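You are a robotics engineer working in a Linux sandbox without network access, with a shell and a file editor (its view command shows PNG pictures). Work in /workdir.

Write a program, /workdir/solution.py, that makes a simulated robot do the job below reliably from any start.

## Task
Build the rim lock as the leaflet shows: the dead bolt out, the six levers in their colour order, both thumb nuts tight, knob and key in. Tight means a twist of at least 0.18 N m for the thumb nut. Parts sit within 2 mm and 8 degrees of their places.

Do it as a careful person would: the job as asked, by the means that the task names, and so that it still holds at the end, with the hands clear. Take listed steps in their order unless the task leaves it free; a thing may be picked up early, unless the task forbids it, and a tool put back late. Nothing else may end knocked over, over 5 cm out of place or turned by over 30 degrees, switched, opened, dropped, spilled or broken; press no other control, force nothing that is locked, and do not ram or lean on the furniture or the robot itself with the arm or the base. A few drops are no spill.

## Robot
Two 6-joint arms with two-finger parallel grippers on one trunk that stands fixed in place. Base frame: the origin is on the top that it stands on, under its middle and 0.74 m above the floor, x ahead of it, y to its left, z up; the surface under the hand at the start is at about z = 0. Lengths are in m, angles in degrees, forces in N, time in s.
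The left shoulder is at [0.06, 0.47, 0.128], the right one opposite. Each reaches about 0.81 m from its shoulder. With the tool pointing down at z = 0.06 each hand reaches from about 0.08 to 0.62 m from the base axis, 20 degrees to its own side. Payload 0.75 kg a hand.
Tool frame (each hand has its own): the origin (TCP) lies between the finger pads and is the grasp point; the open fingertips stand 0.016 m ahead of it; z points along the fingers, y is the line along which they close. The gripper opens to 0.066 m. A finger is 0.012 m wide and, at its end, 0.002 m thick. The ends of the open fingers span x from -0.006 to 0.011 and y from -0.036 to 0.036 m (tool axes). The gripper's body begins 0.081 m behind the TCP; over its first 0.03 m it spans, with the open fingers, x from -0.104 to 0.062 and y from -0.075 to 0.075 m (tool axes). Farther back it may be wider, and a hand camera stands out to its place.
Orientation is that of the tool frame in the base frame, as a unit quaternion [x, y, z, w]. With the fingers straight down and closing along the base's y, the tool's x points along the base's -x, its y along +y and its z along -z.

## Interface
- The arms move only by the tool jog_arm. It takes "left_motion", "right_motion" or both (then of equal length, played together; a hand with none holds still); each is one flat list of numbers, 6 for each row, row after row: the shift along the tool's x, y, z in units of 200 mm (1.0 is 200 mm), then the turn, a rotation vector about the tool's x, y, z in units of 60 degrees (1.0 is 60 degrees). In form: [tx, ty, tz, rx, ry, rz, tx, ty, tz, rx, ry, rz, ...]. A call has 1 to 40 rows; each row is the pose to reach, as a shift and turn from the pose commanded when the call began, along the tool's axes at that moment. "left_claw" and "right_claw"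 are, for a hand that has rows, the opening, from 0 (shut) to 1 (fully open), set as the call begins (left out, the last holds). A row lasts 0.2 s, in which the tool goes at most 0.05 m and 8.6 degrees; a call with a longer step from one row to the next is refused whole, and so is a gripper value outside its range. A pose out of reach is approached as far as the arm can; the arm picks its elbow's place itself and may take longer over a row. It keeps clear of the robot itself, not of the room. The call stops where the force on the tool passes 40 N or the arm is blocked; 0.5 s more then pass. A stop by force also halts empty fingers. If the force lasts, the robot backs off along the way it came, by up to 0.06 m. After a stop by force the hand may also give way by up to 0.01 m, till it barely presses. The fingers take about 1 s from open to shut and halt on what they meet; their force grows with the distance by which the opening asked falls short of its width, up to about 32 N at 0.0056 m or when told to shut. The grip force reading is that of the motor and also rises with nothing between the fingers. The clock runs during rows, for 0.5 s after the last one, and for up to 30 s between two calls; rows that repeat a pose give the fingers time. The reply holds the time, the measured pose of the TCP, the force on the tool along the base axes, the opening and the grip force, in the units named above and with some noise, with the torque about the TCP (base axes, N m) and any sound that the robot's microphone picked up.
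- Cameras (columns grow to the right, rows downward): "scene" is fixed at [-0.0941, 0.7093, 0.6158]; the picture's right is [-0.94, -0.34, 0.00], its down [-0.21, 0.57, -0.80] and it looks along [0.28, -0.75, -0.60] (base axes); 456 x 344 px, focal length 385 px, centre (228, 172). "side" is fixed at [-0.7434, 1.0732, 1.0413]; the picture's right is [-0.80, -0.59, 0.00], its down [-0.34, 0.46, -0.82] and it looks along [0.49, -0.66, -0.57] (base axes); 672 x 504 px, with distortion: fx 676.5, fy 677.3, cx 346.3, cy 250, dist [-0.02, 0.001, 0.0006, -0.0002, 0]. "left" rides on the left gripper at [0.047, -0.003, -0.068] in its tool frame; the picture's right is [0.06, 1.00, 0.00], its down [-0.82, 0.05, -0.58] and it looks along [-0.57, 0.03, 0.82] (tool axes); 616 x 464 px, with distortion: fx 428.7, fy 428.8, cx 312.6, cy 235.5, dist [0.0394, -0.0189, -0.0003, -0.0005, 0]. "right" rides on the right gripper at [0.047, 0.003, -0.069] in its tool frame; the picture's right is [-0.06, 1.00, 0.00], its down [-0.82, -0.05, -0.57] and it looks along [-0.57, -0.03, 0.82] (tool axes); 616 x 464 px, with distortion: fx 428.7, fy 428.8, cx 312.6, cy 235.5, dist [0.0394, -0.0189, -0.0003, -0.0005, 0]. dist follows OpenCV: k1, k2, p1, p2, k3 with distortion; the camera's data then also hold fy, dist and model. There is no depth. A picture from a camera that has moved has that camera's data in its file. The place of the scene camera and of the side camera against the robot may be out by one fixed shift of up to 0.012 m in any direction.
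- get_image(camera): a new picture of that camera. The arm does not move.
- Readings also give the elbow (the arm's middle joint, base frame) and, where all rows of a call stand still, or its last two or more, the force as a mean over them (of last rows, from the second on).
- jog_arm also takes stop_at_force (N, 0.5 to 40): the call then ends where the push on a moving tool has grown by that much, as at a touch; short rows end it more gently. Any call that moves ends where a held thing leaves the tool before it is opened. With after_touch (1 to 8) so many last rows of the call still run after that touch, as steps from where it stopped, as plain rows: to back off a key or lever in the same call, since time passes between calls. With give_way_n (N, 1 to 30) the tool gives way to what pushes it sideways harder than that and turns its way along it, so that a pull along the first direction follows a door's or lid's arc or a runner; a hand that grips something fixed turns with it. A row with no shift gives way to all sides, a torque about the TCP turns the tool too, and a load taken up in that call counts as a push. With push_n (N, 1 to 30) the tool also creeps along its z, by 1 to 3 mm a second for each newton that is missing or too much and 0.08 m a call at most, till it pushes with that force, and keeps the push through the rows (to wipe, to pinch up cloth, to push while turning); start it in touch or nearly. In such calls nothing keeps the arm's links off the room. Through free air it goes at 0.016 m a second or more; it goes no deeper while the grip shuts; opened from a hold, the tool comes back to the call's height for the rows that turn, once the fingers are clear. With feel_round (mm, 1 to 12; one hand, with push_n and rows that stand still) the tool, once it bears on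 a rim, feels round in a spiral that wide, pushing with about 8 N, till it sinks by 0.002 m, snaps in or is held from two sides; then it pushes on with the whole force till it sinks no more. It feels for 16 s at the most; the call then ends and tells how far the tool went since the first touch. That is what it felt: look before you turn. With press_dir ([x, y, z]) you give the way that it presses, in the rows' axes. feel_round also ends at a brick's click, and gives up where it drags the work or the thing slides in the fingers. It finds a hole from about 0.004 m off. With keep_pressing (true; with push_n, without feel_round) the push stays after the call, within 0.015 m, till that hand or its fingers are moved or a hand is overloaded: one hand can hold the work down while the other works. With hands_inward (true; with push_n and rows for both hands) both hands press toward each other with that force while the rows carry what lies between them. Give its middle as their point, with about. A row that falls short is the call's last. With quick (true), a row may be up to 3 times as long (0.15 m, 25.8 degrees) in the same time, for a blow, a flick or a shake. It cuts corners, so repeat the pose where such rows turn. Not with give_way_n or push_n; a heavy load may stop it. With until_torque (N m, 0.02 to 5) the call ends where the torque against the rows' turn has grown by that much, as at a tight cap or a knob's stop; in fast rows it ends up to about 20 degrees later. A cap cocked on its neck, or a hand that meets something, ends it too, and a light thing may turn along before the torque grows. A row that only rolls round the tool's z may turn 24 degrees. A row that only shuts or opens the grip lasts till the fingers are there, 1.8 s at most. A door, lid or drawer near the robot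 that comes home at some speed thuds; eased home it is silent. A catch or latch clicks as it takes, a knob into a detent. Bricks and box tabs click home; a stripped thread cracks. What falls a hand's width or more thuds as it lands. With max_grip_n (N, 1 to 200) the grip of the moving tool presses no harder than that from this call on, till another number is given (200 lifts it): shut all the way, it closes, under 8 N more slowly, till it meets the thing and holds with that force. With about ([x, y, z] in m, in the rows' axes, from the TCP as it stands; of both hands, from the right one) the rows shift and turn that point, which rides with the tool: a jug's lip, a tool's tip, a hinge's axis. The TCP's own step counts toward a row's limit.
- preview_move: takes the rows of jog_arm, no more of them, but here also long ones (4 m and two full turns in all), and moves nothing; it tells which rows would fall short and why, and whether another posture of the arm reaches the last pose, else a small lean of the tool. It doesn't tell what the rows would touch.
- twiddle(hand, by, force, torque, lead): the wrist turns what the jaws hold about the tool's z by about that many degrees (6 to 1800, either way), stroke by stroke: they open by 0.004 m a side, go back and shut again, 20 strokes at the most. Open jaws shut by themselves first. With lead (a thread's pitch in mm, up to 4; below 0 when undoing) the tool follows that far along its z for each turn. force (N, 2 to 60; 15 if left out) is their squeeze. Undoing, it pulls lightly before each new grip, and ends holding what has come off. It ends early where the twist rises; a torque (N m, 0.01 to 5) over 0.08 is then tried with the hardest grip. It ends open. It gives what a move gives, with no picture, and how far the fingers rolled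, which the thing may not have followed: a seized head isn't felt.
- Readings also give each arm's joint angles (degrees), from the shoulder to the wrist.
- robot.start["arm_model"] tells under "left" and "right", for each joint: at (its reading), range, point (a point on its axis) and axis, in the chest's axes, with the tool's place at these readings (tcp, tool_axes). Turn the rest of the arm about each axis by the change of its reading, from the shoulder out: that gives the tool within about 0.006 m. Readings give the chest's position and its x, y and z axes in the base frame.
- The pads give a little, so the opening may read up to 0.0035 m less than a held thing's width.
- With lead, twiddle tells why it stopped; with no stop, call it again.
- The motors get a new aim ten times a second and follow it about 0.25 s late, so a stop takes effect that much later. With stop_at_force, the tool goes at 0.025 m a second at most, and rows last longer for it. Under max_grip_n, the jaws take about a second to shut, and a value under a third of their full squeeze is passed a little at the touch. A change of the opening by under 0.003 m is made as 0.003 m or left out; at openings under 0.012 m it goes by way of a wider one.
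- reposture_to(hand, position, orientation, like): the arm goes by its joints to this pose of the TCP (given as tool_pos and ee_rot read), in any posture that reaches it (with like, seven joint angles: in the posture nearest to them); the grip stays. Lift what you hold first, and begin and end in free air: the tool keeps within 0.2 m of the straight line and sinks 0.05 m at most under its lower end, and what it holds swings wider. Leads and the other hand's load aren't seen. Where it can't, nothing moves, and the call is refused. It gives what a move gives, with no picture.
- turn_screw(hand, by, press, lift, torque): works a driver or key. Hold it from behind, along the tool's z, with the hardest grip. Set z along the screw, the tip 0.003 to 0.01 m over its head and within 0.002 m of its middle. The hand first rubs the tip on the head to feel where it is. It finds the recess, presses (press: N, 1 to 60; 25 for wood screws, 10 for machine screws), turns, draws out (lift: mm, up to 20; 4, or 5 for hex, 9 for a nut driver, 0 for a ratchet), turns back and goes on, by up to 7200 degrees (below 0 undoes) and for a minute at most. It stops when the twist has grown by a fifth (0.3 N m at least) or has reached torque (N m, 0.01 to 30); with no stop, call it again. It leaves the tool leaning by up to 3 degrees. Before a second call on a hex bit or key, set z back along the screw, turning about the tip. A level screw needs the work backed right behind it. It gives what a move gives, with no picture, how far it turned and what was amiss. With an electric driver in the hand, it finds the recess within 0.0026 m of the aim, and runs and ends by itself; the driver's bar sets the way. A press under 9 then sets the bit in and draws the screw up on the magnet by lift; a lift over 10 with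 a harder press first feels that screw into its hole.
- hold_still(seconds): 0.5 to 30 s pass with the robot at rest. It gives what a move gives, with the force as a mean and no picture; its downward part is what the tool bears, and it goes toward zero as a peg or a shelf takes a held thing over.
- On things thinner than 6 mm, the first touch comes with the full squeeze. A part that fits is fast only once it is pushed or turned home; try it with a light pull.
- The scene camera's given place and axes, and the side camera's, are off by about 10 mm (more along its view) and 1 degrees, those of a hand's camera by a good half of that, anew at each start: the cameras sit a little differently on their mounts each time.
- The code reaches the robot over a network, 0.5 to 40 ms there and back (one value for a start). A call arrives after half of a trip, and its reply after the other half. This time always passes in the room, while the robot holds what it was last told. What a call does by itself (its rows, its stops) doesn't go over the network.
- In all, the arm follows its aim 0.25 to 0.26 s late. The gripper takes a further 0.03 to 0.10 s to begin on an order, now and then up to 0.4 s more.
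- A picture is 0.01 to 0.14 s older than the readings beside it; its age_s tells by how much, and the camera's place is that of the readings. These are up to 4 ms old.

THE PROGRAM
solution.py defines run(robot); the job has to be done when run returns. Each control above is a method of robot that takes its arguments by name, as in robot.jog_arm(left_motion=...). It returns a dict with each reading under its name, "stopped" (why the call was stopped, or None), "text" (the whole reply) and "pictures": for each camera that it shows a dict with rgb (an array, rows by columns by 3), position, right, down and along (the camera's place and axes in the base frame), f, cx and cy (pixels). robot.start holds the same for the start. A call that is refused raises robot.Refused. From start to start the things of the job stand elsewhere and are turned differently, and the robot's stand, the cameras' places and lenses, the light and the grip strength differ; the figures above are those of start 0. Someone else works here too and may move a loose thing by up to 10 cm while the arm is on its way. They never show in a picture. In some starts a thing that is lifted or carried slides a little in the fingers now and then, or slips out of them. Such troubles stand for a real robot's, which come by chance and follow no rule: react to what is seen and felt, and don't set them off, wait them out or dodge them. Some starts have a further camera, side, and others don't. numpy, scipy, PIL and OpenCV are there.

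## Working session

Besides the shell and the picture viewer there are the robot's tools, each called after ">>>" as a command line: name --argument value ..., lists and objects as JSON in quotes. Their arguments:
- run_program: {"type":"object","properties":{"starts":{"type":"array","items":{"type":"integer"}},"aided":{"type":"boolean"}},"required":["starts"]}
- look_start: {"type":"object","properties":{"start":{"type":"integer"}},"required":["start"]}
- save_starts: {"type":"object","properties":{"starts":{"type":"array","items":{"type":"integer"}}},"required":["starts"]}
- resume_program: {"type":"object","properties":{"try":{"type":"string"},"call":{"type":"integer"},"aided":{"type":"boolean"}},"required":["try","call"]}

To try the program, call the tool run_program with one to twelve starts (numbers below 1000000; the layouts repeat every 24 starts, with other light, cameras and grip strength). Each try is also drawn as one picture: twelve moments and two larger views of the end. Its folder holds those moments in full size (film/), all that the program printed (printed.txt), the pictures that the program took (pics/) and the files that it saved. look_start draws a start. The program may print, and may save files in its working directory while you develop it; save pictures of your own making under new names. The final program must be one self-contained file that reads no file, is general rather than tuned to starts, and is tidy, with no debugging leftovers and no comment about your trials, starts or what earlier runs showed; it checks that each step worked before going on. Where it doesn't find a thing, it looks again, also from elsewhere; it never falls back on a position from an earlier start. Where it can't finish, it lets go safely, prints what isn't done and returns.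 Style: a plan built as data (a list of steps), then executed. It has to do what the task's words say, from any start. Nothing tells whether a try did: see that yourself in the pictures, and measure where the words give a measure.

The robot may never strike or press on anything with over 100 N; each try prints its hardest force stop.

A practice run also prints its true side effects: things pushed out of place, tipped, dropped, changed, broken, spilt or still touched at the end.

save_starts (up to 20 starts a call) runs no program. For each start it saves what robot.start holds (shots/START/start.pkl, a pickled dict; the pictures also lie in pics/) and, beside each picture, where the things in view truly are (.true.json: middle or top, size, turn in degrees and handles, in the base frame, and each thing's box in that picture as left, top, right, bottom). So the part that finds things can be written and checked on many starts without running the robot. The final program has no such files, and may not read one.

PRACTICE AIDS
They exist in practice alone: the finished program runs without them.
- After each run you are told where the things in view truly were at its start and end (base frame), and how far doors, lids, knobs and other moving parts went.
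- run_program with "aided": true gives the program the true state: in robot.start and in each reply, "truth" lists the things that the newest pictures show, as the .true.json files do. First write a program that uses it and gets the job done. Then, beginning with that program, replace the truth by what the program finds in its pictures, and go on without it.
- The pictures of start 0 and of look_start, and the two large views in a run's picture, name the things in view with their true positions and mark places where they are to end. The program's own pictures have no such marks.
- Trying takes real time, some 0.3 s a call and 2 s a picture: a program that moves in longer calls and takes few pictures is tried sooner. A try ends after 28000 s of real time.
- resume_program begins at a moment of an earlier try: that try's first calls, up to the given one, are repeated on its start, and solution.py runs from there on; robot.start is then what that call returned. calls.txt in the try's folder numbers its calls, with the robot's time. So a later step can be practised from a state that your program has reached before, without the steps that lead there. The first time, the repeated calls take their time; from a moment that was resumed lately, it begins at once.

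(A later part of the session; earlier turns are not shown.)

```bash
cd /workdir && cat src/40_models* src/60_rig* dev/x_run.py
```

```text
# ---------------------------------------------------------------- the robot's shapes

@functools.lru_cache(maxsize=None)
def fingers_shape(width):
    shape = Shape()
    for sign in (1, -1):
        def side(points):
            return (np.array(points, float) + [0, width / 2, 0]) * [1, sign, 1]
        root = [(16.38, 4.49, -25), (16.78, 19.81, -25), (-16.09, 19.81, -25), (-16.09, 3.94, -25)]
        tip = [(8.55, 0, 16.42), (8.55, 1.51, 16.49), (-1.36, 1.51, 16.3), (-1.36, -0.11, 16.3)]
        finger = Shape().loft(side([root, tip])[:, ::sign], solid=False)
        finger.edges = finger.edges[finger.edges[:, :2, 2].max(axis=1) > -25]
        shape.add(finger.mark(side([(6.83, 4.2, -25), (2.25, 1.78, -1.1), (-6.32, 4.13, -25)]), (0, -sign, 0)))
    return shape


@functools.lru_cache(maxsize=None)
def fingers_bulk(width, cuts=(0, 61)):
    """Both fingers and their carriages; each finger is cut in pieces at these distances from its tip."""
    shape = Shape()
    for sign in (1, -1):
        rings = [[(x, y, FINGER_TIP - s) for x in (-1.4 - 0.36 * s, 8.6 + 0.2 * s) for y in (0.1 * s, 1.5 + 0.446 * s)]
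                 for s in cuts]
        pieces = [a + b for a, b in zip(rings, rings[1:])] + [list(itertools.product((-26, 26), (5, 33), (-30, -81)))]
        shape.corners += [(np.array(piece) + [0, width / 2, 0]) * [1, sign, 1] for piece in pieces]
    return shape


@functools.lru_cache(maxsize=None)
def hand_bulk(width):
    """The fingers as they are, and the rail, the two cameras and the wrist with a margin."""
    shape = Shape().add(fingers_bulk(width, (0, 4, 9, 16, 26, 40, 61)))
    shape.corners.append(np.array([(a * x, b * y, z) for x, y, back in ((27, 78, -100), (39, 36, -118))
                                   for a, b, z in itertools.product((-1, 1), (-1, 1), (back, -77))], float))
    shape.bulk(30, 68, -16, 16, -96, -64).prism(circle(0, 0, 44, 12), -230, -112)
    shape.corners.append(np.array([(x, y, z) for x, z in ((-112, -88), (-122, -115), (-70, -145), (-35, -140), (-35, -105))
                                   for y in (-32, 32)], float))
    return shape


def stand_bulk():
    """The table top, the robot's leaning pole and the bases of its arms."""
    shape = Shape().bulk(-900, 900, -900, 900, -50, 0).rod(0, 0, 52, 0, 38)
    for rings in ((0, 38, 45), (-5, 102, 33)), ((0, 90, 23), (-190, 700, 23)):
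        shape.loft([np.c_[circle(x, 0, radius, 12), np.full(12, z)] for x, z, radius in rings])
    for x, y, _ in SHOULDER.values():
        shape.rod(x, y, 102, 0, 10).rod(x, y, 66, 0, 78).rod(x, y, 54, 78, 200).bulk(x - 210, x, y - 50, y + 50, 0, 62)
    return shape


# ---------------------------------------------------------------- the shapes of the lock and its boards

def jig_shape():
    """The plate and the brackets between which the case lies with a little play, in the case's axes."""
    s = Shape().prism(rectangle(-92.1, 92.1, -58.1, 58.1, 2), -32, PLATE)
    for a, b in itertools.product((-1, 1), repeat=2):
        s.prism(circle(82 * a, 47 * b, 4.33, 6, 30), PLATE, -22.3, solid=False)
        end = 40 if a == b == 1 else 30
        bracket = np.array([(69.1, 53.1), (45.9, 53.1), (45.9, 46.3), (62.3, 46.3), (62.3, end), (69.1, end)])
        s.prism((bracket * [a, b])[::a * b], PLATE, -16.6, solid=False)
        s.bulk(46 * a, 69 * a, 46.4 * b, 53 * b, PLATE, -16.7).bulk(62.4 * a, 69 * a, end * b, 46.4 * b, PLATE, -16.7)
    return s


def case_shape():
    """The case, with the origin in the middle of the top of its walls."""
    s, plate, floor = Shape(), PLATE, FLOOR
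    inside = [(62, -17.4), (58.9, -17.4), (58.9, -42.9), (-58.9, -42.9), (-58.9, 42.9), (58.9, 42.9), (58.9, 38.4)]
    s.prism(np.vstack([[(62, 38.4)], rectangle(-62.05, 62.05, -46.05, 46.05, 2.5), inside]), floor, 0, solid=False)
    for x0, x1, y0, y1 in ((-61, 61, 43, 46), (-61, 61, -46, -43), (-62, -59, -43, 43), (59, 62, -43, -17.5),
                           (59, 62, 38.5, 43)):
        s.bulk(x0, x1, y0, y1, plate, 0)
    s.bulk(-61, 62, -45, 45, plate, floor).box(58.9, 62.05, 5.4, 17.65, floor, 0)
    s.mark([(62, -17.4, floor), (62, 5.4, floor)]).mark([(62, 17.65, floor), (62, 38.4, floor)])
    s.mark(np.c_[circle(*FOLLOWER_HOLE, 6.43)[[*range(24), 0]], np.full(25, floor)])
    for stud in STUDS:
        s.rod(*stud, 5.07, floor, 0).lathe(*stud, [(2.22, 0), (2.22, 11), (1.6, 12)])
    s.rod(*PIVOT, 1.75, floor, 0).rod(*KEY_PIN, 1.57, floor, -4.1).box(-51.15, -47.5, 20.9, 35.1, floor, -3.5)
    cradle = [(-7.8, floor), (7.8, floor), (7.8, -9.2), (5, -9.2), (5, -14.9), (-5, -14.9), (-5, -9.2), (-7.8, -9.2)]
    for x in (-19.5, -43.05):
        s.prism(np.array(cradle), x - 2.4, x + 2.4, place=at(0, 28, 0) @ rz(90) @ rx(90), solid=False)
        s.bulk(x - 2.4, x + 2.4, 20.2, 35.8, floor, -14.9)
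    return s


def dead_bolt_shape():
    plate = np.array([(22.3, 11), (-59.75, 11), (-59.75, -11), (-16.55, -11), (-14.8, -6.1), (-7.9, -6.1), (-6.3, -11),
                      (22.3, -11)])
    s = Shape().prism(plate, 0, 3, solid=False).bulk(-59.7, 22.3, -6, 11, 0, 3)
    s.edges = s.edges[s.edges[:, :2, 0].min(axis=1) < 22]
    s.prism(rectangle(-52.95, -34.55, -3.1, 3.1, 2), 0, 3, hole=True).box(22.3, 59.75, -10.7, 10.7, 0, 17.5)
    return s.lathe(STUMP, 0, [(2.1, 3), (2.1, 20.55), (1.2, 21.55)])


def lever_shape():
    """A lever without its belly and gate, which differ from one to the next."""
    nose, top = rectangle(0, 57.9, -12, 12, 2.5), LEVER_THICKNESS
    tail = [(6, 12), (-6.5, 8.5), (-8, 6.7), (-8, -6.7), (-6.5, -8.5), (6, -12), (20.9, -12), (42, -12)]
    s = Shape().prism(np.vstack([nose[:5], tail, nose[15:]]), 0, top, solid=False).rod(0, 0, 3.27, 0, top, hole=True)
    s.edges = s.edges[(s.edges[:, :2, 0].min(axis=1) < 20) | (s.edges[:, :2, 0].max(axis=1) > 43)]
    s.bulk(6, 57, -11.9, 11.9, 0, top).bulk(-7, 6, -8.4, 8.4, 0, top)
    cuts = [[(20.9, -12), (20.9, -7.45), (29.9, -7.45)]]
    cuts += [[(a, 3.8), (b, 3.8), (b, -3.8), (a, -3.8)] for a, b in ((38.5, 33.2), (45.5, 50.6))]
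    for cut in cuts:
        s.mark([(x, y, top) for x, y in cut]).mark([(x, y, 0) for x, y in cut], (0, 0, -1))
    return s.mark([(7, -12, top), (7, 12, top)]).mark([(29.9, -7.45, top), (29.9, 12, top)])


def ring_shape(outer, inner, z0, z1):
    return Shape().rod(0, 0, outer, z0, z1).rod(0, 0, inner, z0, z1, hole=True)


def latch_shape():
    frame = np.array([(-44.7, 0), (27, 0), (27, 17.5), (9.1, 17.5), (9.1, 6), (-38.95, 6), (-38.95, 16.8), (-44.7, 16.8)])
    s = Shape().prism(frame, -13, 13, place=rx(90), solid=False).box(-38.95, 3, -8.9, 8.9, 0, 6, hole=True)
    s.bulk(-44.7, -39, -13, 13, 0, 16.8).bulk(9.1, 27, -13, 13, 0, 17.5).bulk(3, 9.1, -13, 13, 0, 6)
    s.bulk(-39, 3, 8.9, 13, 0, 6).bulk(-39, 3, -13, -8.9, 0, 6)
    return s.prism(np.array([(27, 0), (44.7, 0), (44.7, 1.7), (31.5, 17.8), (27, 17.8)]), -10, 10, place=rx(90))


def follower_shape():
    s = Shape().rod(0, 0, 8.25, 0, 21.8).rod(0, 0, 6.1, -2.4, 0).box(-3.7, 3.7, -3.7, 3.7, -2.4, 21.8, hole=True)
    return s.box(-15.55, -4.3, -7.05, 7.05, 0, 9)


def cover_shape():
    top = COVER_THICKNESS
    arc = circle(-1.95, -30.1, 3.92, 18, -60)[:16]
    s = Shape().prism(rectangle(-62, 62, -46.2, 46.2, 3.5), top - 0.05, top, solid=False).bulk(-61, 61, -45, 45, 0, top)
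    for hole in (np.vstack([arc, [(-3.85, -42.65), (-0.05, -42.65)]]), *(circle(*stud, 2.7) for stud in STUDS)):
        s.mark(np.c_[np.vstack([hole, hole[:1]]), np.full(len(hole) + 1, top)])
    s.lathe(*FOLLOWER_HOLE, [(14, top), (14, 14), (13, 15)])
    return s.lathe(*FOLLOWER_HOLE, [(5, 14), (6.27, 15)], hole=True)


def nut_shape():
    return Shape().rod(0, 0, 12.45, 3.5, 12.25).rod(0, 0, 6.9, 0, 3.5).rod(0, 0, 2.87, 0, 12.25, hole=True)


def key_shape():
    upright = rz(90) @ rx(90)
    s = Shape().rod(0, 0, 3.38, 0, 38.6).box(-1.5, 1.5, -11.6, -2, 0.3, 8.9)
    s.prism(rectangle(-13.9, 13.9, 38.6, 60.4, 8.95), -2.05, 2.05, place=upright)
    return s.rod(0, 52.5, 3.4, -2.05, 2.05, hole=True, place=upright)


def knob_shape():
    s = Shape().lathe(0, 0, [(18.7, 50.7), (19.9, 54.3), (19.9, 61.65), (17, 65.7), (8, 67.5)])
    return s.box(-3.34, 3.34, -3.34, 3.34, 0, 34.8).lathe(0, 0, [(8.8, 34.8), (7.1, 50.7)])


def spring_shape():
    return Shape(vague=3.0).rod(0, 0, 4.4, -15, 15, place=ry(90))


def board_shape(length, width):
    """A board on the table, with the origin in the middle of its top."""
    return Shape().box(-length / 2, length / 2, -width / 2, width / 2, -BOARD_HEIGHT, 0)


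def parts_board_shape():
    s = board_shape(219, 199.3).add(ring_shape(10.9, 5.25, 0, 36.3), at(-70.2, 62, 0))
    s.add(ring_shape(9.75, 6.6, 0, 4.4), at(73.9, 0, 0))
    for x, y in itertools.product((60, 82), (-62.4, -49.6)):
        s.box(x - 2, x + 2, y - 1.5, y + 1.5, 0, 4.4)
    return s


def holder_shapes():
    """What the parts lie on, for the parts board, the lever board and the cover block."""
    parts = Shape().box(-68, 11, -8, 8, 0, 8).box(-84, -76, -62, -50, 0, 8).box(12, 20, -62, -50, 0, 8).rod(61.8, 62, 4, 0, 8)
    levers = Shape()
    for home in LEVER_HOMES:
        levers.add(Shape().box(-6, 56, -7, 7, -8, 0).rod(0, 0, 2.5, 0, 3), home)
    return parts, levers, Shape().box(-45, -35, -34, 34, 0, 10).box(35, 45, -34, 34, 0, 10)


def strip_shape():
    s = board_shape(190, 60)
    for x in (-60, 0, 60):
        s.rod(x, 0, 2, 0, 4)
    return s


def leaflet_shape(height=297):
    """The leaflet on its easel, with the origin in the middle of its lower edge."""
    face = rx(60)
    corners = apply(face, [(-210, height, 0), (-210, 0, 0), (210, 0, 0), (210, height, 0)])
    s = Shape().mark(corners, face[:3, 2])
    s.corners.append(np.vstack([corners, [(-210, 200, 0), (210, 200, 0)]]))
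    return s


FINGER_TIP, PAD_MIDDLE = 16.4, 3.6  # in the hand's z and x
CASE_HEIGHT, FLOOR, PLATE, BOARD_HEIGHT = 33.5, -22.45, -26.65, 12.0
PIVOT, KEY_PIN, FOLLOWER_HOLE, STUDS = (-34, -6), (-2.05, -29.6), (8, 28), ((47, -33), (-48, -33))
STUMP, LEVER_THICKNESS, COVER_THICKNESS = -1.85, 2.5, 2.5
LEVER_HOMES = [at(x, y, 8) for x in (19.9, -77.8) for y in (57.8, 0, -57.8)]


# ---------------------------------------------------------------- the robot in its room

LOW_CRUISE, CRUISE, HIGH_CRUISE = 55, 78, 170  # heights of travel: of a load, over all parts, and before the survey
PARK = {"left": at(200, 340, 230) @ DOWN, "right": at(200, -340, 230) @ DOWN}


class Thing:
    def __init__(self, name, shape, place=None):
        self.name, self.shape, self.place = name, shape, place
        self.seat = None  # its place in the case's axes, once it belongs to the lock


class Rig:
    """Both arms with their cameras, what stands round them, and the ways between."""

    def __init__(self, robot):
        self.robot = robot
        self.arms = [Arm(self, side) for side in SHOULDER]
        self.things = [Thing("stand", stand_bulk(), np.eye(4))]
        self.cruise = HIGH_CRUISE
        for arm in self.arms:
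            arm.read(robot.start)

    def call(self, name, **arguments):
        try:
            reply = getattr(self.robot, name)(**arguments)
        except self.robot.Refused as refusal:
            raise Snag(f"{name} was refused: {refusal}")
        for arm in self.arms:
            arm.read(reply)
        return reply

    def picture(self, arm):
        return View(self.robot.get_image(camera=arm.side)["pictures"][arm.side], arm)

    def find_camera(self, arm, view):
        """Learns from the fingers in a picture where the camera sits in the hand."""
        shape = fingers_shape(view.width)
        if arm.camera_cov is None:
            arm.camera = inv(tool_pose(arm.side, view.q)) @ view.given
            starts = [place for depth in range(-16, 17, 4)
                      for _, place in view.slide(shape, at(0, 0, depth) @ inv(arm.camera), 70)]
            fits = [view.fit(shape, start, spread(3, 3, 3, .5, .5, .5), reach=8) for start in starts]
            fit, cov = max(fits, key=lambda fit: fit.score), spread(5, 5, 5, .5, .5, .5)
        else:
            cov = arm.camera_cov + spread(.1, .1, .1, .02, .02, .02)
            fit = view.fit(shape, inv(arm.camera), cov, reach=3)
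        if fit.score > 0.5:
            arm.camera, arm.camera_cov = inv(fit.place), np.linalg.inv(np.linalg.inv(cov) + fit.info)

    def standing(self, *without):
        """The things whose places are known and that no hand holds."""
        without += tuple(arm.held for arm in self.arms)
        return [thing for thing in self.things if thing.place is not None and thing not in without]

    def room(self, arm, *without):
        """All that this arm must keep clear of, as one shape; the other hand counts as parked."""
        shape = Shape()
        for thing in self.standing(*without):
            shape.add(thing.shape, thing.place, edges=False)
        return shape.add(hand_bulk(FULL_OPENING), PARK[self.other(arm).side], edges=False)

    def other(self, arm):
        return self.arms[arm is self.arms[0]]

    def route(self, arm, start, goal, room, load):
        """Postures that lead up, across and down from one pose of the hand to another; None if there is no way."""
        def lowest(hand):
            return apply(hand, load.hull)[:, 2].min()

        step = to_step(inv(start) @ goal)
        near = np.linalg.norm((goal - start)[:2, 3]) < 40 and np.linalg.norm(step[3:]) < 25
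        floor = min(lowest(start), lowest(goal))
        cruise = LOW_CRUISE if arm.held else self.cruise
        for level in (floor if near else max(floor, cruise)) + np.array([0, 15, 35, 65, 100, 150]):
            over = [raised(end, max(0, level - lowest(end))) for end in (start, goal)]
            up, down = line(start, over[0]), [over[1]] + line(over[1], goal)
            postures = [arm.joints_for(hand) for hand in up + down]
            if min(map(arm.room_at, postures)) < min(1, arm.room_at(arm.q) - 3):
                continue
            a, b = postures[len(up) - 1:len(up) + 1]
            count = int(np.abs((b - a) * [2, 2, 2, 1, 1, 0.6]).max() / 5) + 2
            across = [arm.fix @ arm.chain(q)[-1] for q in np.linspace(a, b, count)]
            if (all(room.gap(load, hand) > 7 and lowest(hand) > level - 12 for hand in across)
                    and all(room.gap(load, hand) > min(0, room.gap(load, start)) - 1 for hand in up[:-1] + down[1:-1])):
                return postures
        return None

    def way(self, arm, goal, opening=None):
        """A free route from where the hand is, if need be by open ground and round corners; None if there is none."""
        def beside(end):
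            return [end @ at(0, 0, -120)] + [at(*apply(spin, (90, 0, 30))) @ end for spin in spins(45)]

        def leg(start, end, stops):
            direct = self.route(arm, start, end, room, load)
            for stop in () if direct else stops:
                first = self.route(arm, start, stop, room, load)
                second = first and self.route(arm, stop, end, room, load)
                if second:
                    return first + second
            return direct

        room, load, park = self.room(arm), arm.bulk(opening), PARK[arm.side]
        plain = leg(arm.hand, goal, [park, at(220, SHOULDER[arm.side][1] / 3, 220) @ DOWN])
        out = None if plain else leg(arm.hand, park, beside(arm.hand))
        back = out and leg(park, goal, beside(goal))
        return out + back if back else plain

    def travel(self, arm, goal, opening=None):
        if goal is not PARK[arm.side]:
            self.park(self.other(arm))
        arm.fix = np.eye(4)
        path = self.way(arm, goal, opening)
        if path is None:
            raise Snag("there is no free way for the " + arm.side + " hand")
        arm.follow(path, opening=opening)
        arm.check_arrival()

    def park(self, arm):
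        if np.linalg.norm((arm.hand - PARK[arm.side])[:3, 3]) > 40:
            self.travel(arm, PARK[arm.side])

    def look(self, point, distance, arms=None, azimuths=range(0, 360, 30), pitches=(-10, 15), unlike=()):
        """Takes a picture of a point from a free pose, if it can from a direction unlike those of earlier views."""
        point, options = np.array(point, float), []
        for arm in arms or self.arms:
            room, load = self.room(arm), hand_bulk(FULL_OPENING)
            for azimuth, pitch, extra in itertools.product(azimuths, pitches, (0, 30, 70, 120)):
                hand = rz(azimuth) @ ry(pitch) @ rx(180)
                ray = (hand @ arm.camera)[:3, :3] @ unit(np.array([0, -0.17, 1]))
                eye = point - ray * (distance + extra)
                hand = at(*(eye - (hand @ arm.camera)[:3, 3])) @ hand
                q = arm.joints_for(hand)
                if arm.room_at(q) > 6 and q[2] > 25:
                    alike = max([ray @ unit(point - view.camera[:3, 3]) for view in unlike], default=0)
                    cost = np.abs(q - arm.q).max() / 200 + extra / 60 + 8 * max(0, alike - 0.6) + abs(q[2] - 100) / 100
                    options.append((cost, arm, hand, eye, room, load))
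        for _, arm, hand, eye, room, load in sorted(options, key=lambda option: option[0]):
            hidden = room.hides(eye, point[None] + 0.2 * distance * unit(eye - point))[0]
            if not hidden and room.gap(load, hand) > 12 and self.way(arm, hand, FULL_OPENING):
                try:
                    self.travel(arm, hand, None if arm.held else FULL_OPENING)
                except Snag:
                    return None
                return self.picture(arm)
        return None


import os,traceback
TN={'latch':'latch bolt'};SKIP=();CALLS=[0];PLAIN=set();TEXTS=open("texts.txt","w",buffering=1)
class Counted:
    def __init__(s,r): s._r=r;s.start=r.start;s.Refused=r.Refused;s.last=r.start
    def __getattr__(s,n):
        f=getattr(s._r,n)
        def g(**k):
            CALLS[0]+=1;r=f(**k);s.last=r
            t=' | '.join(l for l in r.get('text','').split('\n') if l.strip() and not l.startswith(('left_','right_','chest','time_s','left joints allow','right joints allow')))
            TEXTS.write(f'{CALLS[0]} {n} {r.get("text")}\n')
            if n!='get_image' and (t not in PLAIN or r.get('stopped')): log('   call',CALLS[0],n,r.get('stopped'),t[:400]);PLAIN.add(t)
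            return r
        return g
def note(*w): log(f'[{CALLS[0]} p{len(SHOTS)-1}]',*[round(float(x),2) if isinstance(x,(float,np.floating)) else x for x in w])
def state(rig,bench):
    idx={t:i for i,t in enumerate(rig.things)}
    return dict(calls=CALLS[0],cruise=rig.cruise,things=[(t.place,getattr(t,'cov',None),getattr(t,'sure',None),t.seat) for t in rig.things],
      arms=[{k:(idx.get(v) if k=='held' else v.copy() if isinstance(v,np.ndarray) else v) for k,v in a.__dict__.items() if k!='rig'} for a in rig.arms],
      grey=[bench.grey.get(a) for a in rig.arms],sightings=[(rig.arms.index(a),q,idx[t],h,i) for a,q,t,h,i in bench.sightings])
def restore(rig,bench,S):
    bench.case.shape=case_shape();CALLS[0]=S['calls'];rig.cruise=S['cruise']
    for t,(p,c,home,f) in zip(rig.things,S['things']):
        t.place=p
        if home is not None: t.cov,t.sure=c,home
        if isinstance(f,np.ndarray): t.seat=f
        elif f: t.seat=inv(S['things'][1][0])@p
    for h,b in zip(bench.holders,bench.boards): h.place=b.place
    for a,d,g in zip(rig.arms,S['arms'],S['grey']):
        a.__dict__.update(d);a.held=None if d['held'] is None else rig.things[d['held']];bench.grey[a]=g
    bench.sightings=[(rig.arms[a],q,rig.things[t],h,i) for a,q,t,h,i in S['sightings']]
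def _picture(self,arm):
    r=self.robot.get_image(camera=arm.side);shot=r['pictures'][arm.side];v=View(shot,arm);v.number=len(SHOTS)
    SHOTS.append(dict(shot,rgb=None,side=arm.side,q=arm.q.copy(),width=arm.width,truth=r.get('truth'),Y=arm.camera,cam=v.camera,call=CALLS[0],held=arm.held and (arm.held.name,arm.in_hand),places=[(t.name,t.place) for t in self.things]))
    return v
Rig.picture=_picture
def quick_nuts():
    def screw(self,arm,nut):
        arm.roll(min(arm.aim[5]+40,165),12);self.let_go(arm,34,arm.hand@arm.in_hand)
    Builder.screw=screw;old=Builder.seated
    def seated(self,step,part,views=()):
        if step.screwed and views: part.seat=raised(step.seat,5);return True
        return old(self,step,part,views)
    Builder.seated=seated
INJECT={};NOW=[None];RNG=np.random.default_rng();GAVE=[];_travel=Rig.travel
def _slippy(self,arm,goal,opening=None):
    if NOW[0] is None or not arm.held: return _travel(self,arm,goal,opening)
    NOW[0]=None;self.park(self.other(arm));arm.fix=np.eye(4);path=self.way(arm,goal)
    i=int(np.argmax(np.abs(np.diff(path,axis=0)).max(1)));f=min(1,RNG.uniform(0,1.15));tilt=RNG.uniform(-12,12,2)
    H=arm.chain(path[i]+f*(path[i+1]-path[i]))[-1];q=arm.joints_for(raised(H,8)@rx(tilt[0])@ry(tilt[1]))
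    arm.follow(path[:i+1]+[q if arm.room_at(q)>5 else arm.joints_for(H)]);note('INJECT',f,tilt,arm.hand[:3,3])
    arm.work_fingers(arm.width+6);arm.work_fingers(0);raise Snag('INJECT')
Rig.travel=_slippy
def run(robot):
    robot=Counted(robot);rig=Rig(robot);bench=Bench(rig,PART_NAMES);b=Builder(rig,bench);first=0
    try:
        if RESUME:
            first=RESUME[1];restore(rig,bench,pickle.load(open(f'/workdir/runs/{RESUME[0]}/state{first}.pkl','rb')))
        else:
            bench.survey()
            for t in rig.things[1:]: log(t.name,None if t.place is None else to_step(t.place))
        for k,step in list(enumerate(PLAN))[first:LAST]:
            if k in SKIP: continue
            pickle.dump(state(rig,bench),open(f'state{k}.pkl','wb'))
            log(f'==== step {k} {step.name} call {CALLS[0]} cpu {time.process_time():.0f} real {time.time()-T0:.0f}')
            NOW[0]=k if RNG.random()<INJECT.get(k,0) else None
            try: b.carry_out(step)
            except Exception:
                log(traceback.format_exc());note('SNAG','GAVE UP');b.snagged=True;GAVE.append(k)
                if len(GAVE)>1: break
            for t in robot.last.get('truth') or []:
                if TN.get(step.name,step.name.replace(' lever','-marked lever')) in t['name']: log('  truth',t['name'],t['centre'],t['yaw'],t['tilt'])
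        k=min(LAST,len(PLAN));pickle.dump(state(rig,bench),open(f'state{k}.pkl','wb'));log('==== step',k,'call',CALLS[0])
    except Exception:
        log(traceback.format_exc());b.snagged=True
    finally:
        dump(rig);b.withdraw();log('cpu',time.process_time(),'real',time.time()-T0)
```

```bash
cd /workdir && cat dev/ed.py && cat src/00_head.py src/10_shape.py && sed -n 1,60p src/30_kin.py && cat tmp/pl.py
```

```text
def sub(f,a,b):
    f='/workdir/'+(f if '/' in f else f'src/{f}.py');s=open(f).read();assert s.count(a)==1,(f,a,s.count(a));open(f,'w').write(s.replace(a,b))
"""Builds the rim lock as its leaflet shows.  Lengths are in mm and angles in degrees."""
import collections
import functools
import itertools

import cv2
import numpy as np
from scipy.optimize import least_squares
from scipy.spatial import ConvexHull
from scipy.spatial.transform import Rotation


# ---------------------------------------------------------------- poses

def turn(axis, angle):
    c, s = np.cos(np.radians(angle)), np.sin(np.radians(angle))
    i, j = (axis + 1) % 3, (axis + 2) % 3
    m = np.eye(4)
    m[i, i], m[i, j], m[j, i], m[j, j] = c, -s, s, c
    return m


def rx(angle):
    return turn(0, angle)


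def ry(angle):
    return turn(1, angle)


def rz(angle):
    return turn(2, angle)


def at(x, y, z):
    m = np.eye(4)
    m[:3, 3] = x, y, z
    return m


def pose(rotation, position):
    m = at(*position)
    m[:3, :3] = rotation[:3, :3]
    return m


def inv(m):
    return pose(m[:3, :3].T, -m[:3, :3].T @ m[:3, 3])


def apply(m, points):
    return np.asarray(points, float) @ m[:3, :3].T + m[:3, 3]


def from_step(step):
    """Pose from a shift and a rotation vector."""
    return pose(cv2.Rodrigues(np.radians(np.asarray(step[3:], float)))[0], step[:3])


def to_step(m):
    return np.r_[m[:3, 3], Rotation.from_matrix(m[:3, :3]).as_rotvec(degrees=True)]


def line(start, end, spacing=15):
    """Poses on the straight way from one pose to another, without the first."""
    step = to_step(inv(start) @ end)
    count = int(np.ceil(max(np.linalg.norm(step[:3]) / spacing, np.linalg.norm(step[3:]) / 10, 1e-6)))
    return [start @ from_step(step * (k + 1) / count) for k in range(count)]


def raised(place, height):
    return at(0, 0, height) @ place


def carry(m):
    """Matrix that takes a small step in a thing's axes to the axes in which it has the pose m."""
    a = np.zeros((6, 6))
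    a[:3, :3] = a[3:, 3:] = m[:3, :3]
    a[:3, 3:] = np.radians(np.cross(m[:3, 3], m[:3, :3].T).T)
    return a


def spread(*sigmas):
    return np.diag(np.square(np.array(sigmas, float)))


def unit(v):
    return v / np.maximum(np.linalg.norm(v, axis=-1, keepdims=True), 1e-12)


def heading(m):
    return np.degrees(np.arctan2(m[1, 0], m[0, 0]))


def lean(m):
    return np.degrees(np.arccos(np.clip(m[2, 2], -1, 1)))


def wrap(angle, period=360):
    return (angle + period / 2) % period - period / 2


# ---------------------------------------------------------------- edge models

def circle(x, y, radius, n=24, start=0):
    a = np.radians(start) + np.arange(n) * 2 * np.pi / n
    return np.c_[x + radius * np.cos(a), y + radius * np.sin(a)]


def rectangle(x0, x1, y0, y1, radius=0):
    if not radius:
        return np.array([(x1, y1), (x0, y1), (x0, y0), (x1, y0)], float)
    centres = rectangle(x0 + radius, x1 - radius, y0 + radius, y1 - radius)
    return np.vstack([circle(*c, radius, 16, 90 * k)[:5] for k, c in enumerate(centres)])


class Shape:
    """The edges of a rigid thing, and convex solids that stand for its bulk."""

    def __init__(self, vague=0.12):
        self.vague = vague  # how far its size may be from what pictures show
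        self.edges = np.zeros((0, 5, 3))  # two ends, the normals of two faces, (is sharp, 0, 0)
        self.corners = []
        self._solids = self._samples = self._packed = None

    def loft(self, rings, hole=False, solid=True, place=np.eye(4)):
        """A skin over counter-clockwise rings of equally many points, from the bottom up."""
        rings = apply(place, rings)
        ahead = np.roll(rings, -1, axis=1)
        side = unit(np.cross(ahead[1:] - rings[:-1], rings[1:] - ahead[:-1])) * (-1 if hole else 1)
        cap = np.broadcast_to(place[:3, 2], side[:1].shape)
        faces = np.concatenate([-cap, side, cap])
        for a, b, m, n in ((rings, ahead, faces[:-1], faces[1:]),
                           (rings[:-1], rings[1:], side, np.roll(side, 1, axis=1))):
            sharp = (np.sum(m * n, axis=-1, keepdims=True) < 0.85) * np.array([1., 0, 0])
            self.edges = np.vstack([self.edges, np.stack([a, b, m, n, sharp], axis=2).reshape(-1, 5, 3)])
        if solid and not hole:
            self.corners.append(rings.reshape(-1, 3))
        return self

    def prism(self, outline, z0, z1, **how):
        return self.loft([np.c_[outline, np.full(len(outline), z)] for z in (z0, z1)], **how)

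    def box(self, x0, x1, y0, y1, z0, z1, **how):
        return self.prism(rectangle(x0, x1, y0, y1), z0, z1, **how)

    def lathe(self, x, y, profile, **how):
        return self.loft([np.c_[circle(x, y, r), np.full(24, z)] for r, z in profile], **how)

    def rod(self, x, y, radius, z0, z1, **how):
        return self.lathe(x, y, [(radius, z0), (radius, z1)], **how)

    def mark(self, points, normal=(0, 0, 1)):
        """An open line drawn on a face."""
        rows = [[a, b, normal, normal, (1, 0, 0)] for a, b in zip(points, points[1:])]
        self.edges = np.vstack([self.edges, np.array(rows, float)])
        return self

    def bulk(self, x0, x1, y0, y1, z0, z1):
        self.corners.append(np.array(list(itertools.product((x0, x1), (y0, y1), (z0, z1))), float))
        return self

    def add(self, other, place=np.eye(4), edges=True):
        if edges:
            moved = other.edges.copy()
            moved[:, :2] = apply(place, moved[:, :2])
            moved[:, 2:4] = moved[:, 2:4] @ place[:3, :3].T
            self.edges = np.vstack([self.edges, moved])
        self.corners += [apply(place, c) for c in other.corners]
        return self

    @property
    def solids(self):
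        if self._solids is None:
            self._solids = [np.unique(ConvexHull(c).equations.round(5), axis=0) for c in self.corners]
        return self._solids

    @property
    def hull(self):
        return np.vstack(self.corners)

    def separations(self, other, place):
        """How far each solid of another shape, at this place, lies outside the best face of each of these."""
        for shape in (self, other):
            if shape._packed is None:
                shape._packed = [(np.vstack(rows), np.cumsum([0] + [len(r) for r in rows[:-1]]))
                                 for rows in (shape.solids, shape.corners)]
        (planes, solids), (corners, others) = self._packed[0], other._packed[1]
        outside = planes[:, :3] @ apply(place, corners).T + planes[:, 3:]
        return np.maximum.reduceat(np.minimum.reduceat(outside, others, axis=1), solids, axis=0)

    def gap(self, other, place):
        """A lower bound for the distance to another shape that has this place in this one's axes."""
        return np.maximum(self.separations(other, place), other.separations(self, inv(place)).T).min()

    @property
    def samples(self):
        """Points about a millimetre apart on the edges: the edge of each, and how far along it."""
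        if self._samples is None:
            length = np.linalg.norm(self.edges[:, 1] - self.edges[:, 0], axis=1)
            counts = np.ceil(length / np.clip(length / 30, 1.0, 4.0)).astype(int) * (length > 0.05)
            index = np.repeat(np.arange(len(counts)), counts)
            self._samples = index, np.concatenate([(np.arange(n) + 0.5) / max(n, 1) for n in counts])
        return self._samples

    def points(self, index, along):
        return self.edges[index, 0] + along[:, None] * (self.edges[index, 1] - self.edges[index, 0])

    def seen_from(self, eye, most=2000):
        """The edge samples that face the eye and that the thing's own bulk leaves in sight."""
        index, along = self.samples
        points, edges = self.points(index, along), self.edges[index]
        toward = unit(eye - points)
        facing = np.einsum("nkj,nj->nk", edges[:, 2:4], toward)
        keep = np.where(edges[:, 4, 0] > 0, facing.max(axis=1) > 0.06, facing[:, 0] * facing[:, 1] < 0)
        keep = np.flatnonzero(keep & (np.abs(np.sum(unit(edges[:, 1] - edges[:, 0]) * toward, axis=1)) < 0.98))
        keep = keep[np.linspace(0, len(keep) - 1, min(len(keep), most)).astype(int)]
        keep = keep[~self.hides(eye, points[keep])]
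        return index[keep], along[keep]

    def hides(self, eye, points, margin=-0.12):
        """Which of the points the bulk, grown by the margin, hides from the eye."""
        hidden = np.zeros(len(points), bool)
        for planes in self.solids:
            a = planes[:, :3] @ eye + planes[:, 3] - margin
            b = points @ planes[:, :3].T + planes[:, 3] - margin
            near = ~((a > 0) & (b > 0)).any(axis=1)
            b = b[near]
            t = a / np.where(a == b, 1e-9, a - b)
            enter = np.where((a > 0) & (b <= 0), t, 0).max(axis=1)
            leave = np.where((a <= 0) & (b > 0), t, 1).min(axis=1)
            hidden[near] |= enter < leave
        return hidden


# ---------------------------------------------------------------- arm geometry

SHOULDER = {"left": (60, 470, 128), "right": (60, -470, 128)}
JOINT_SIGN = {"left": np.array([-1, 1, 1, -1, 1, -1]), "right": np.ones(6)}
JOINT_LOW = np.array([-175, -104, 2, -175, 6, -175])  # the wrist is kept bent one way
JOINT_HIGH = np.array([175, 70, 178, 175, 126, 175])
ELBOW_OFFSET, UPPER_ARM, FOREARM, HAND = 59.5, 300.0, 300.0, 199.7
HAND_CORE = np.array([(0, y, -69, 143.5) for y in (-36, 0, 36)] + [(2, y, 2, 133) for y in (-26, 0, 26)])  # point, distance
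DOWN = ry(180)


def links(side, q):
    """The frame behind each joint, and last the tool's."""
    frames = [at(*SHOULDER[side]) @ rz(q[0])]
    for step in (ry(q[1]), at(ELBOW_OFFSET, 0, UPPER_ARM) @ ry(q[2]), at(0, 0, FOREARM) @ rz(q[3]),
                 ry(q[4]), rz(q[5]), at(0, 0, HAND)):
        frames.append(frames[-1] @ step)
    return frames


def tool_pose(side, q):
    return links(side, q)[-1]


def joint_angles(side, tool):
    """Joint angles for a tool pose, with the elbow up and the wrist bent down; None when out of reach."""
    wrist = tool[:3, 3] - HAND * tool[:3, 2] - SHOULDER[side]
    upper = np.hypot(ELBOW_OFFSET, UPPER_ARM)
    cosine = (wrist @ wrist - upper ** 2 - FOREARM ** 2) / (2 * upper * FOREARM)
    if abs(cosine) > 1:
        return None
    bend, offset = np.arccos(cosine), np.arctan2(ELBOW_OFFSET, UPPER_ARM)
    rise = np.arctan2(np.hypot(*wrist[:2]), wrist[2]) - np.arctan2(FOREARM * np.sin(bend), upper + FOREARM * cosine)
    q = np.degrees([np.arctan2(wrist[1], wrist[0]), rise - offset, bend + offset])
    w = (rz(q[0]) @ ry(q[1] + q[2]))[:3, :3].T @ tool[:3, :3]
    return np.r_[q, np.degrees([np.arctan2(w[1, 2], w[0, 2]), np.arccos(np.clip(w[2, 2], -1, 1)),
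                                np.arctan2(w[2, 1], -w[2, 0])])]


def joint_room(q):
    return -np.inf if q is None else min((q - JOINT_LOW).min(), (JOINT_HIGH - q).min())


def base_room(side, q):
    """How far the hand stays outside the ball round the arm's base that the robot keeps it out of."""
    points = apply(tool_pose(side, q), HAND_CORE[:, :3]) - (*SHOULDER[side][:2], 84)
    return (np.linalg.norm(points, axis=1) - HAND_CORE[:, 3]).min()


def joint_rates(frames, place):
    """The step of a thing that rides on the tool, in its own axes, for a degree of each joint."""
    back = inv(place)
    return np.array([carry(back @ f)[:, 3 + axis] for f, axis in zip(frames, (2, 1, 1, 2, 1, 2))]).T


exec(open('/workdir/dev/data.py').read())
import time
def d(m): return m and f'{m.arm.side[0]} c{m.cost:.0f} w{m.grip.width} take({m.take.opening:.0f},{m.take.short},t{180-lean(m.take.place@m.grip.place):.0f}) leave({m.leave.opening:.0f},{m.leave.short},t{180-lean(m.leave.place@m.grip.place):.0f},l{lean(m.leave.place):.0f})'
def lay(part,x,y,yaw,R,z=0):
    T=rz(yaw)@R@at(*-part.kind.middle);return at(x,y,z-apply(T,part.shape.hull)[:,2].min())@T
def test(run,k,name,place,tag=''):
    rig,bench,b=world(run,k);step=[s for s in PLAN if s.name==name][0];part=bench.named(name)[0]
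    if place is not None: part.place=place(part);part.cov=np.eye(6);bench.bed(part)
    t=time.time();pl=Planner(rig,bench,part)
    try: m,a=b.choose(step,part,12)
    except Snag: m=a=None
    t1=time.time();r=a and pl.put_aside(a.arm,a.grip)
    print(name,tag,len(pl.free_spots),f'{t1-t:.1f}s {time.time()-t1:.1f}s | direct',d(m),'| aside',d(a),r and (round(lean(r.place)),r.place[:2,3].round(),bool(lean(r.place)>a.grip.topple+1 and pl.handy(r.place))),flush=True)
if __name__=='__main__':
  test('022_start4',7,'key bush',lambda p:from_step([267.09,-340.51,5.27,4.94,122.13,130.91]))
  test('022_start6',11,'follower',lambda p:from_step([173.39,-362.5,8.78,7.53,-127.19,126.65]))
  test('022_start0',11,'follower',None);test('022_start16',9,'latch',None)
  for name,k,R,tag in (('red lever',1,np.eye(4),'flat'),('red lever',1,rx(180),'flipped'),('latch',9,rx(180),'flipped'),('latch',9,rx(90),'side'),('dead bolt',0,rx(180),'flipped'),('dead bolt',0,rx(-90),'side'),('packing washer',8,np.eye(4),''),('key',13,ry(90),'lying'),('key',13,ry(-90),'lying'),('thumb nut',13,rx(180),'flipped'),('follower',11,rx(180),'flipped'),('cover',12,np.eye(4),''),('latch spring',10,np.eye(4),'')):
    for yaw in (10,130,250): test('022_start0',k,name,lambda p:lay(p,300,-10,yaw,R),f'{tag} {yaw}')
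```

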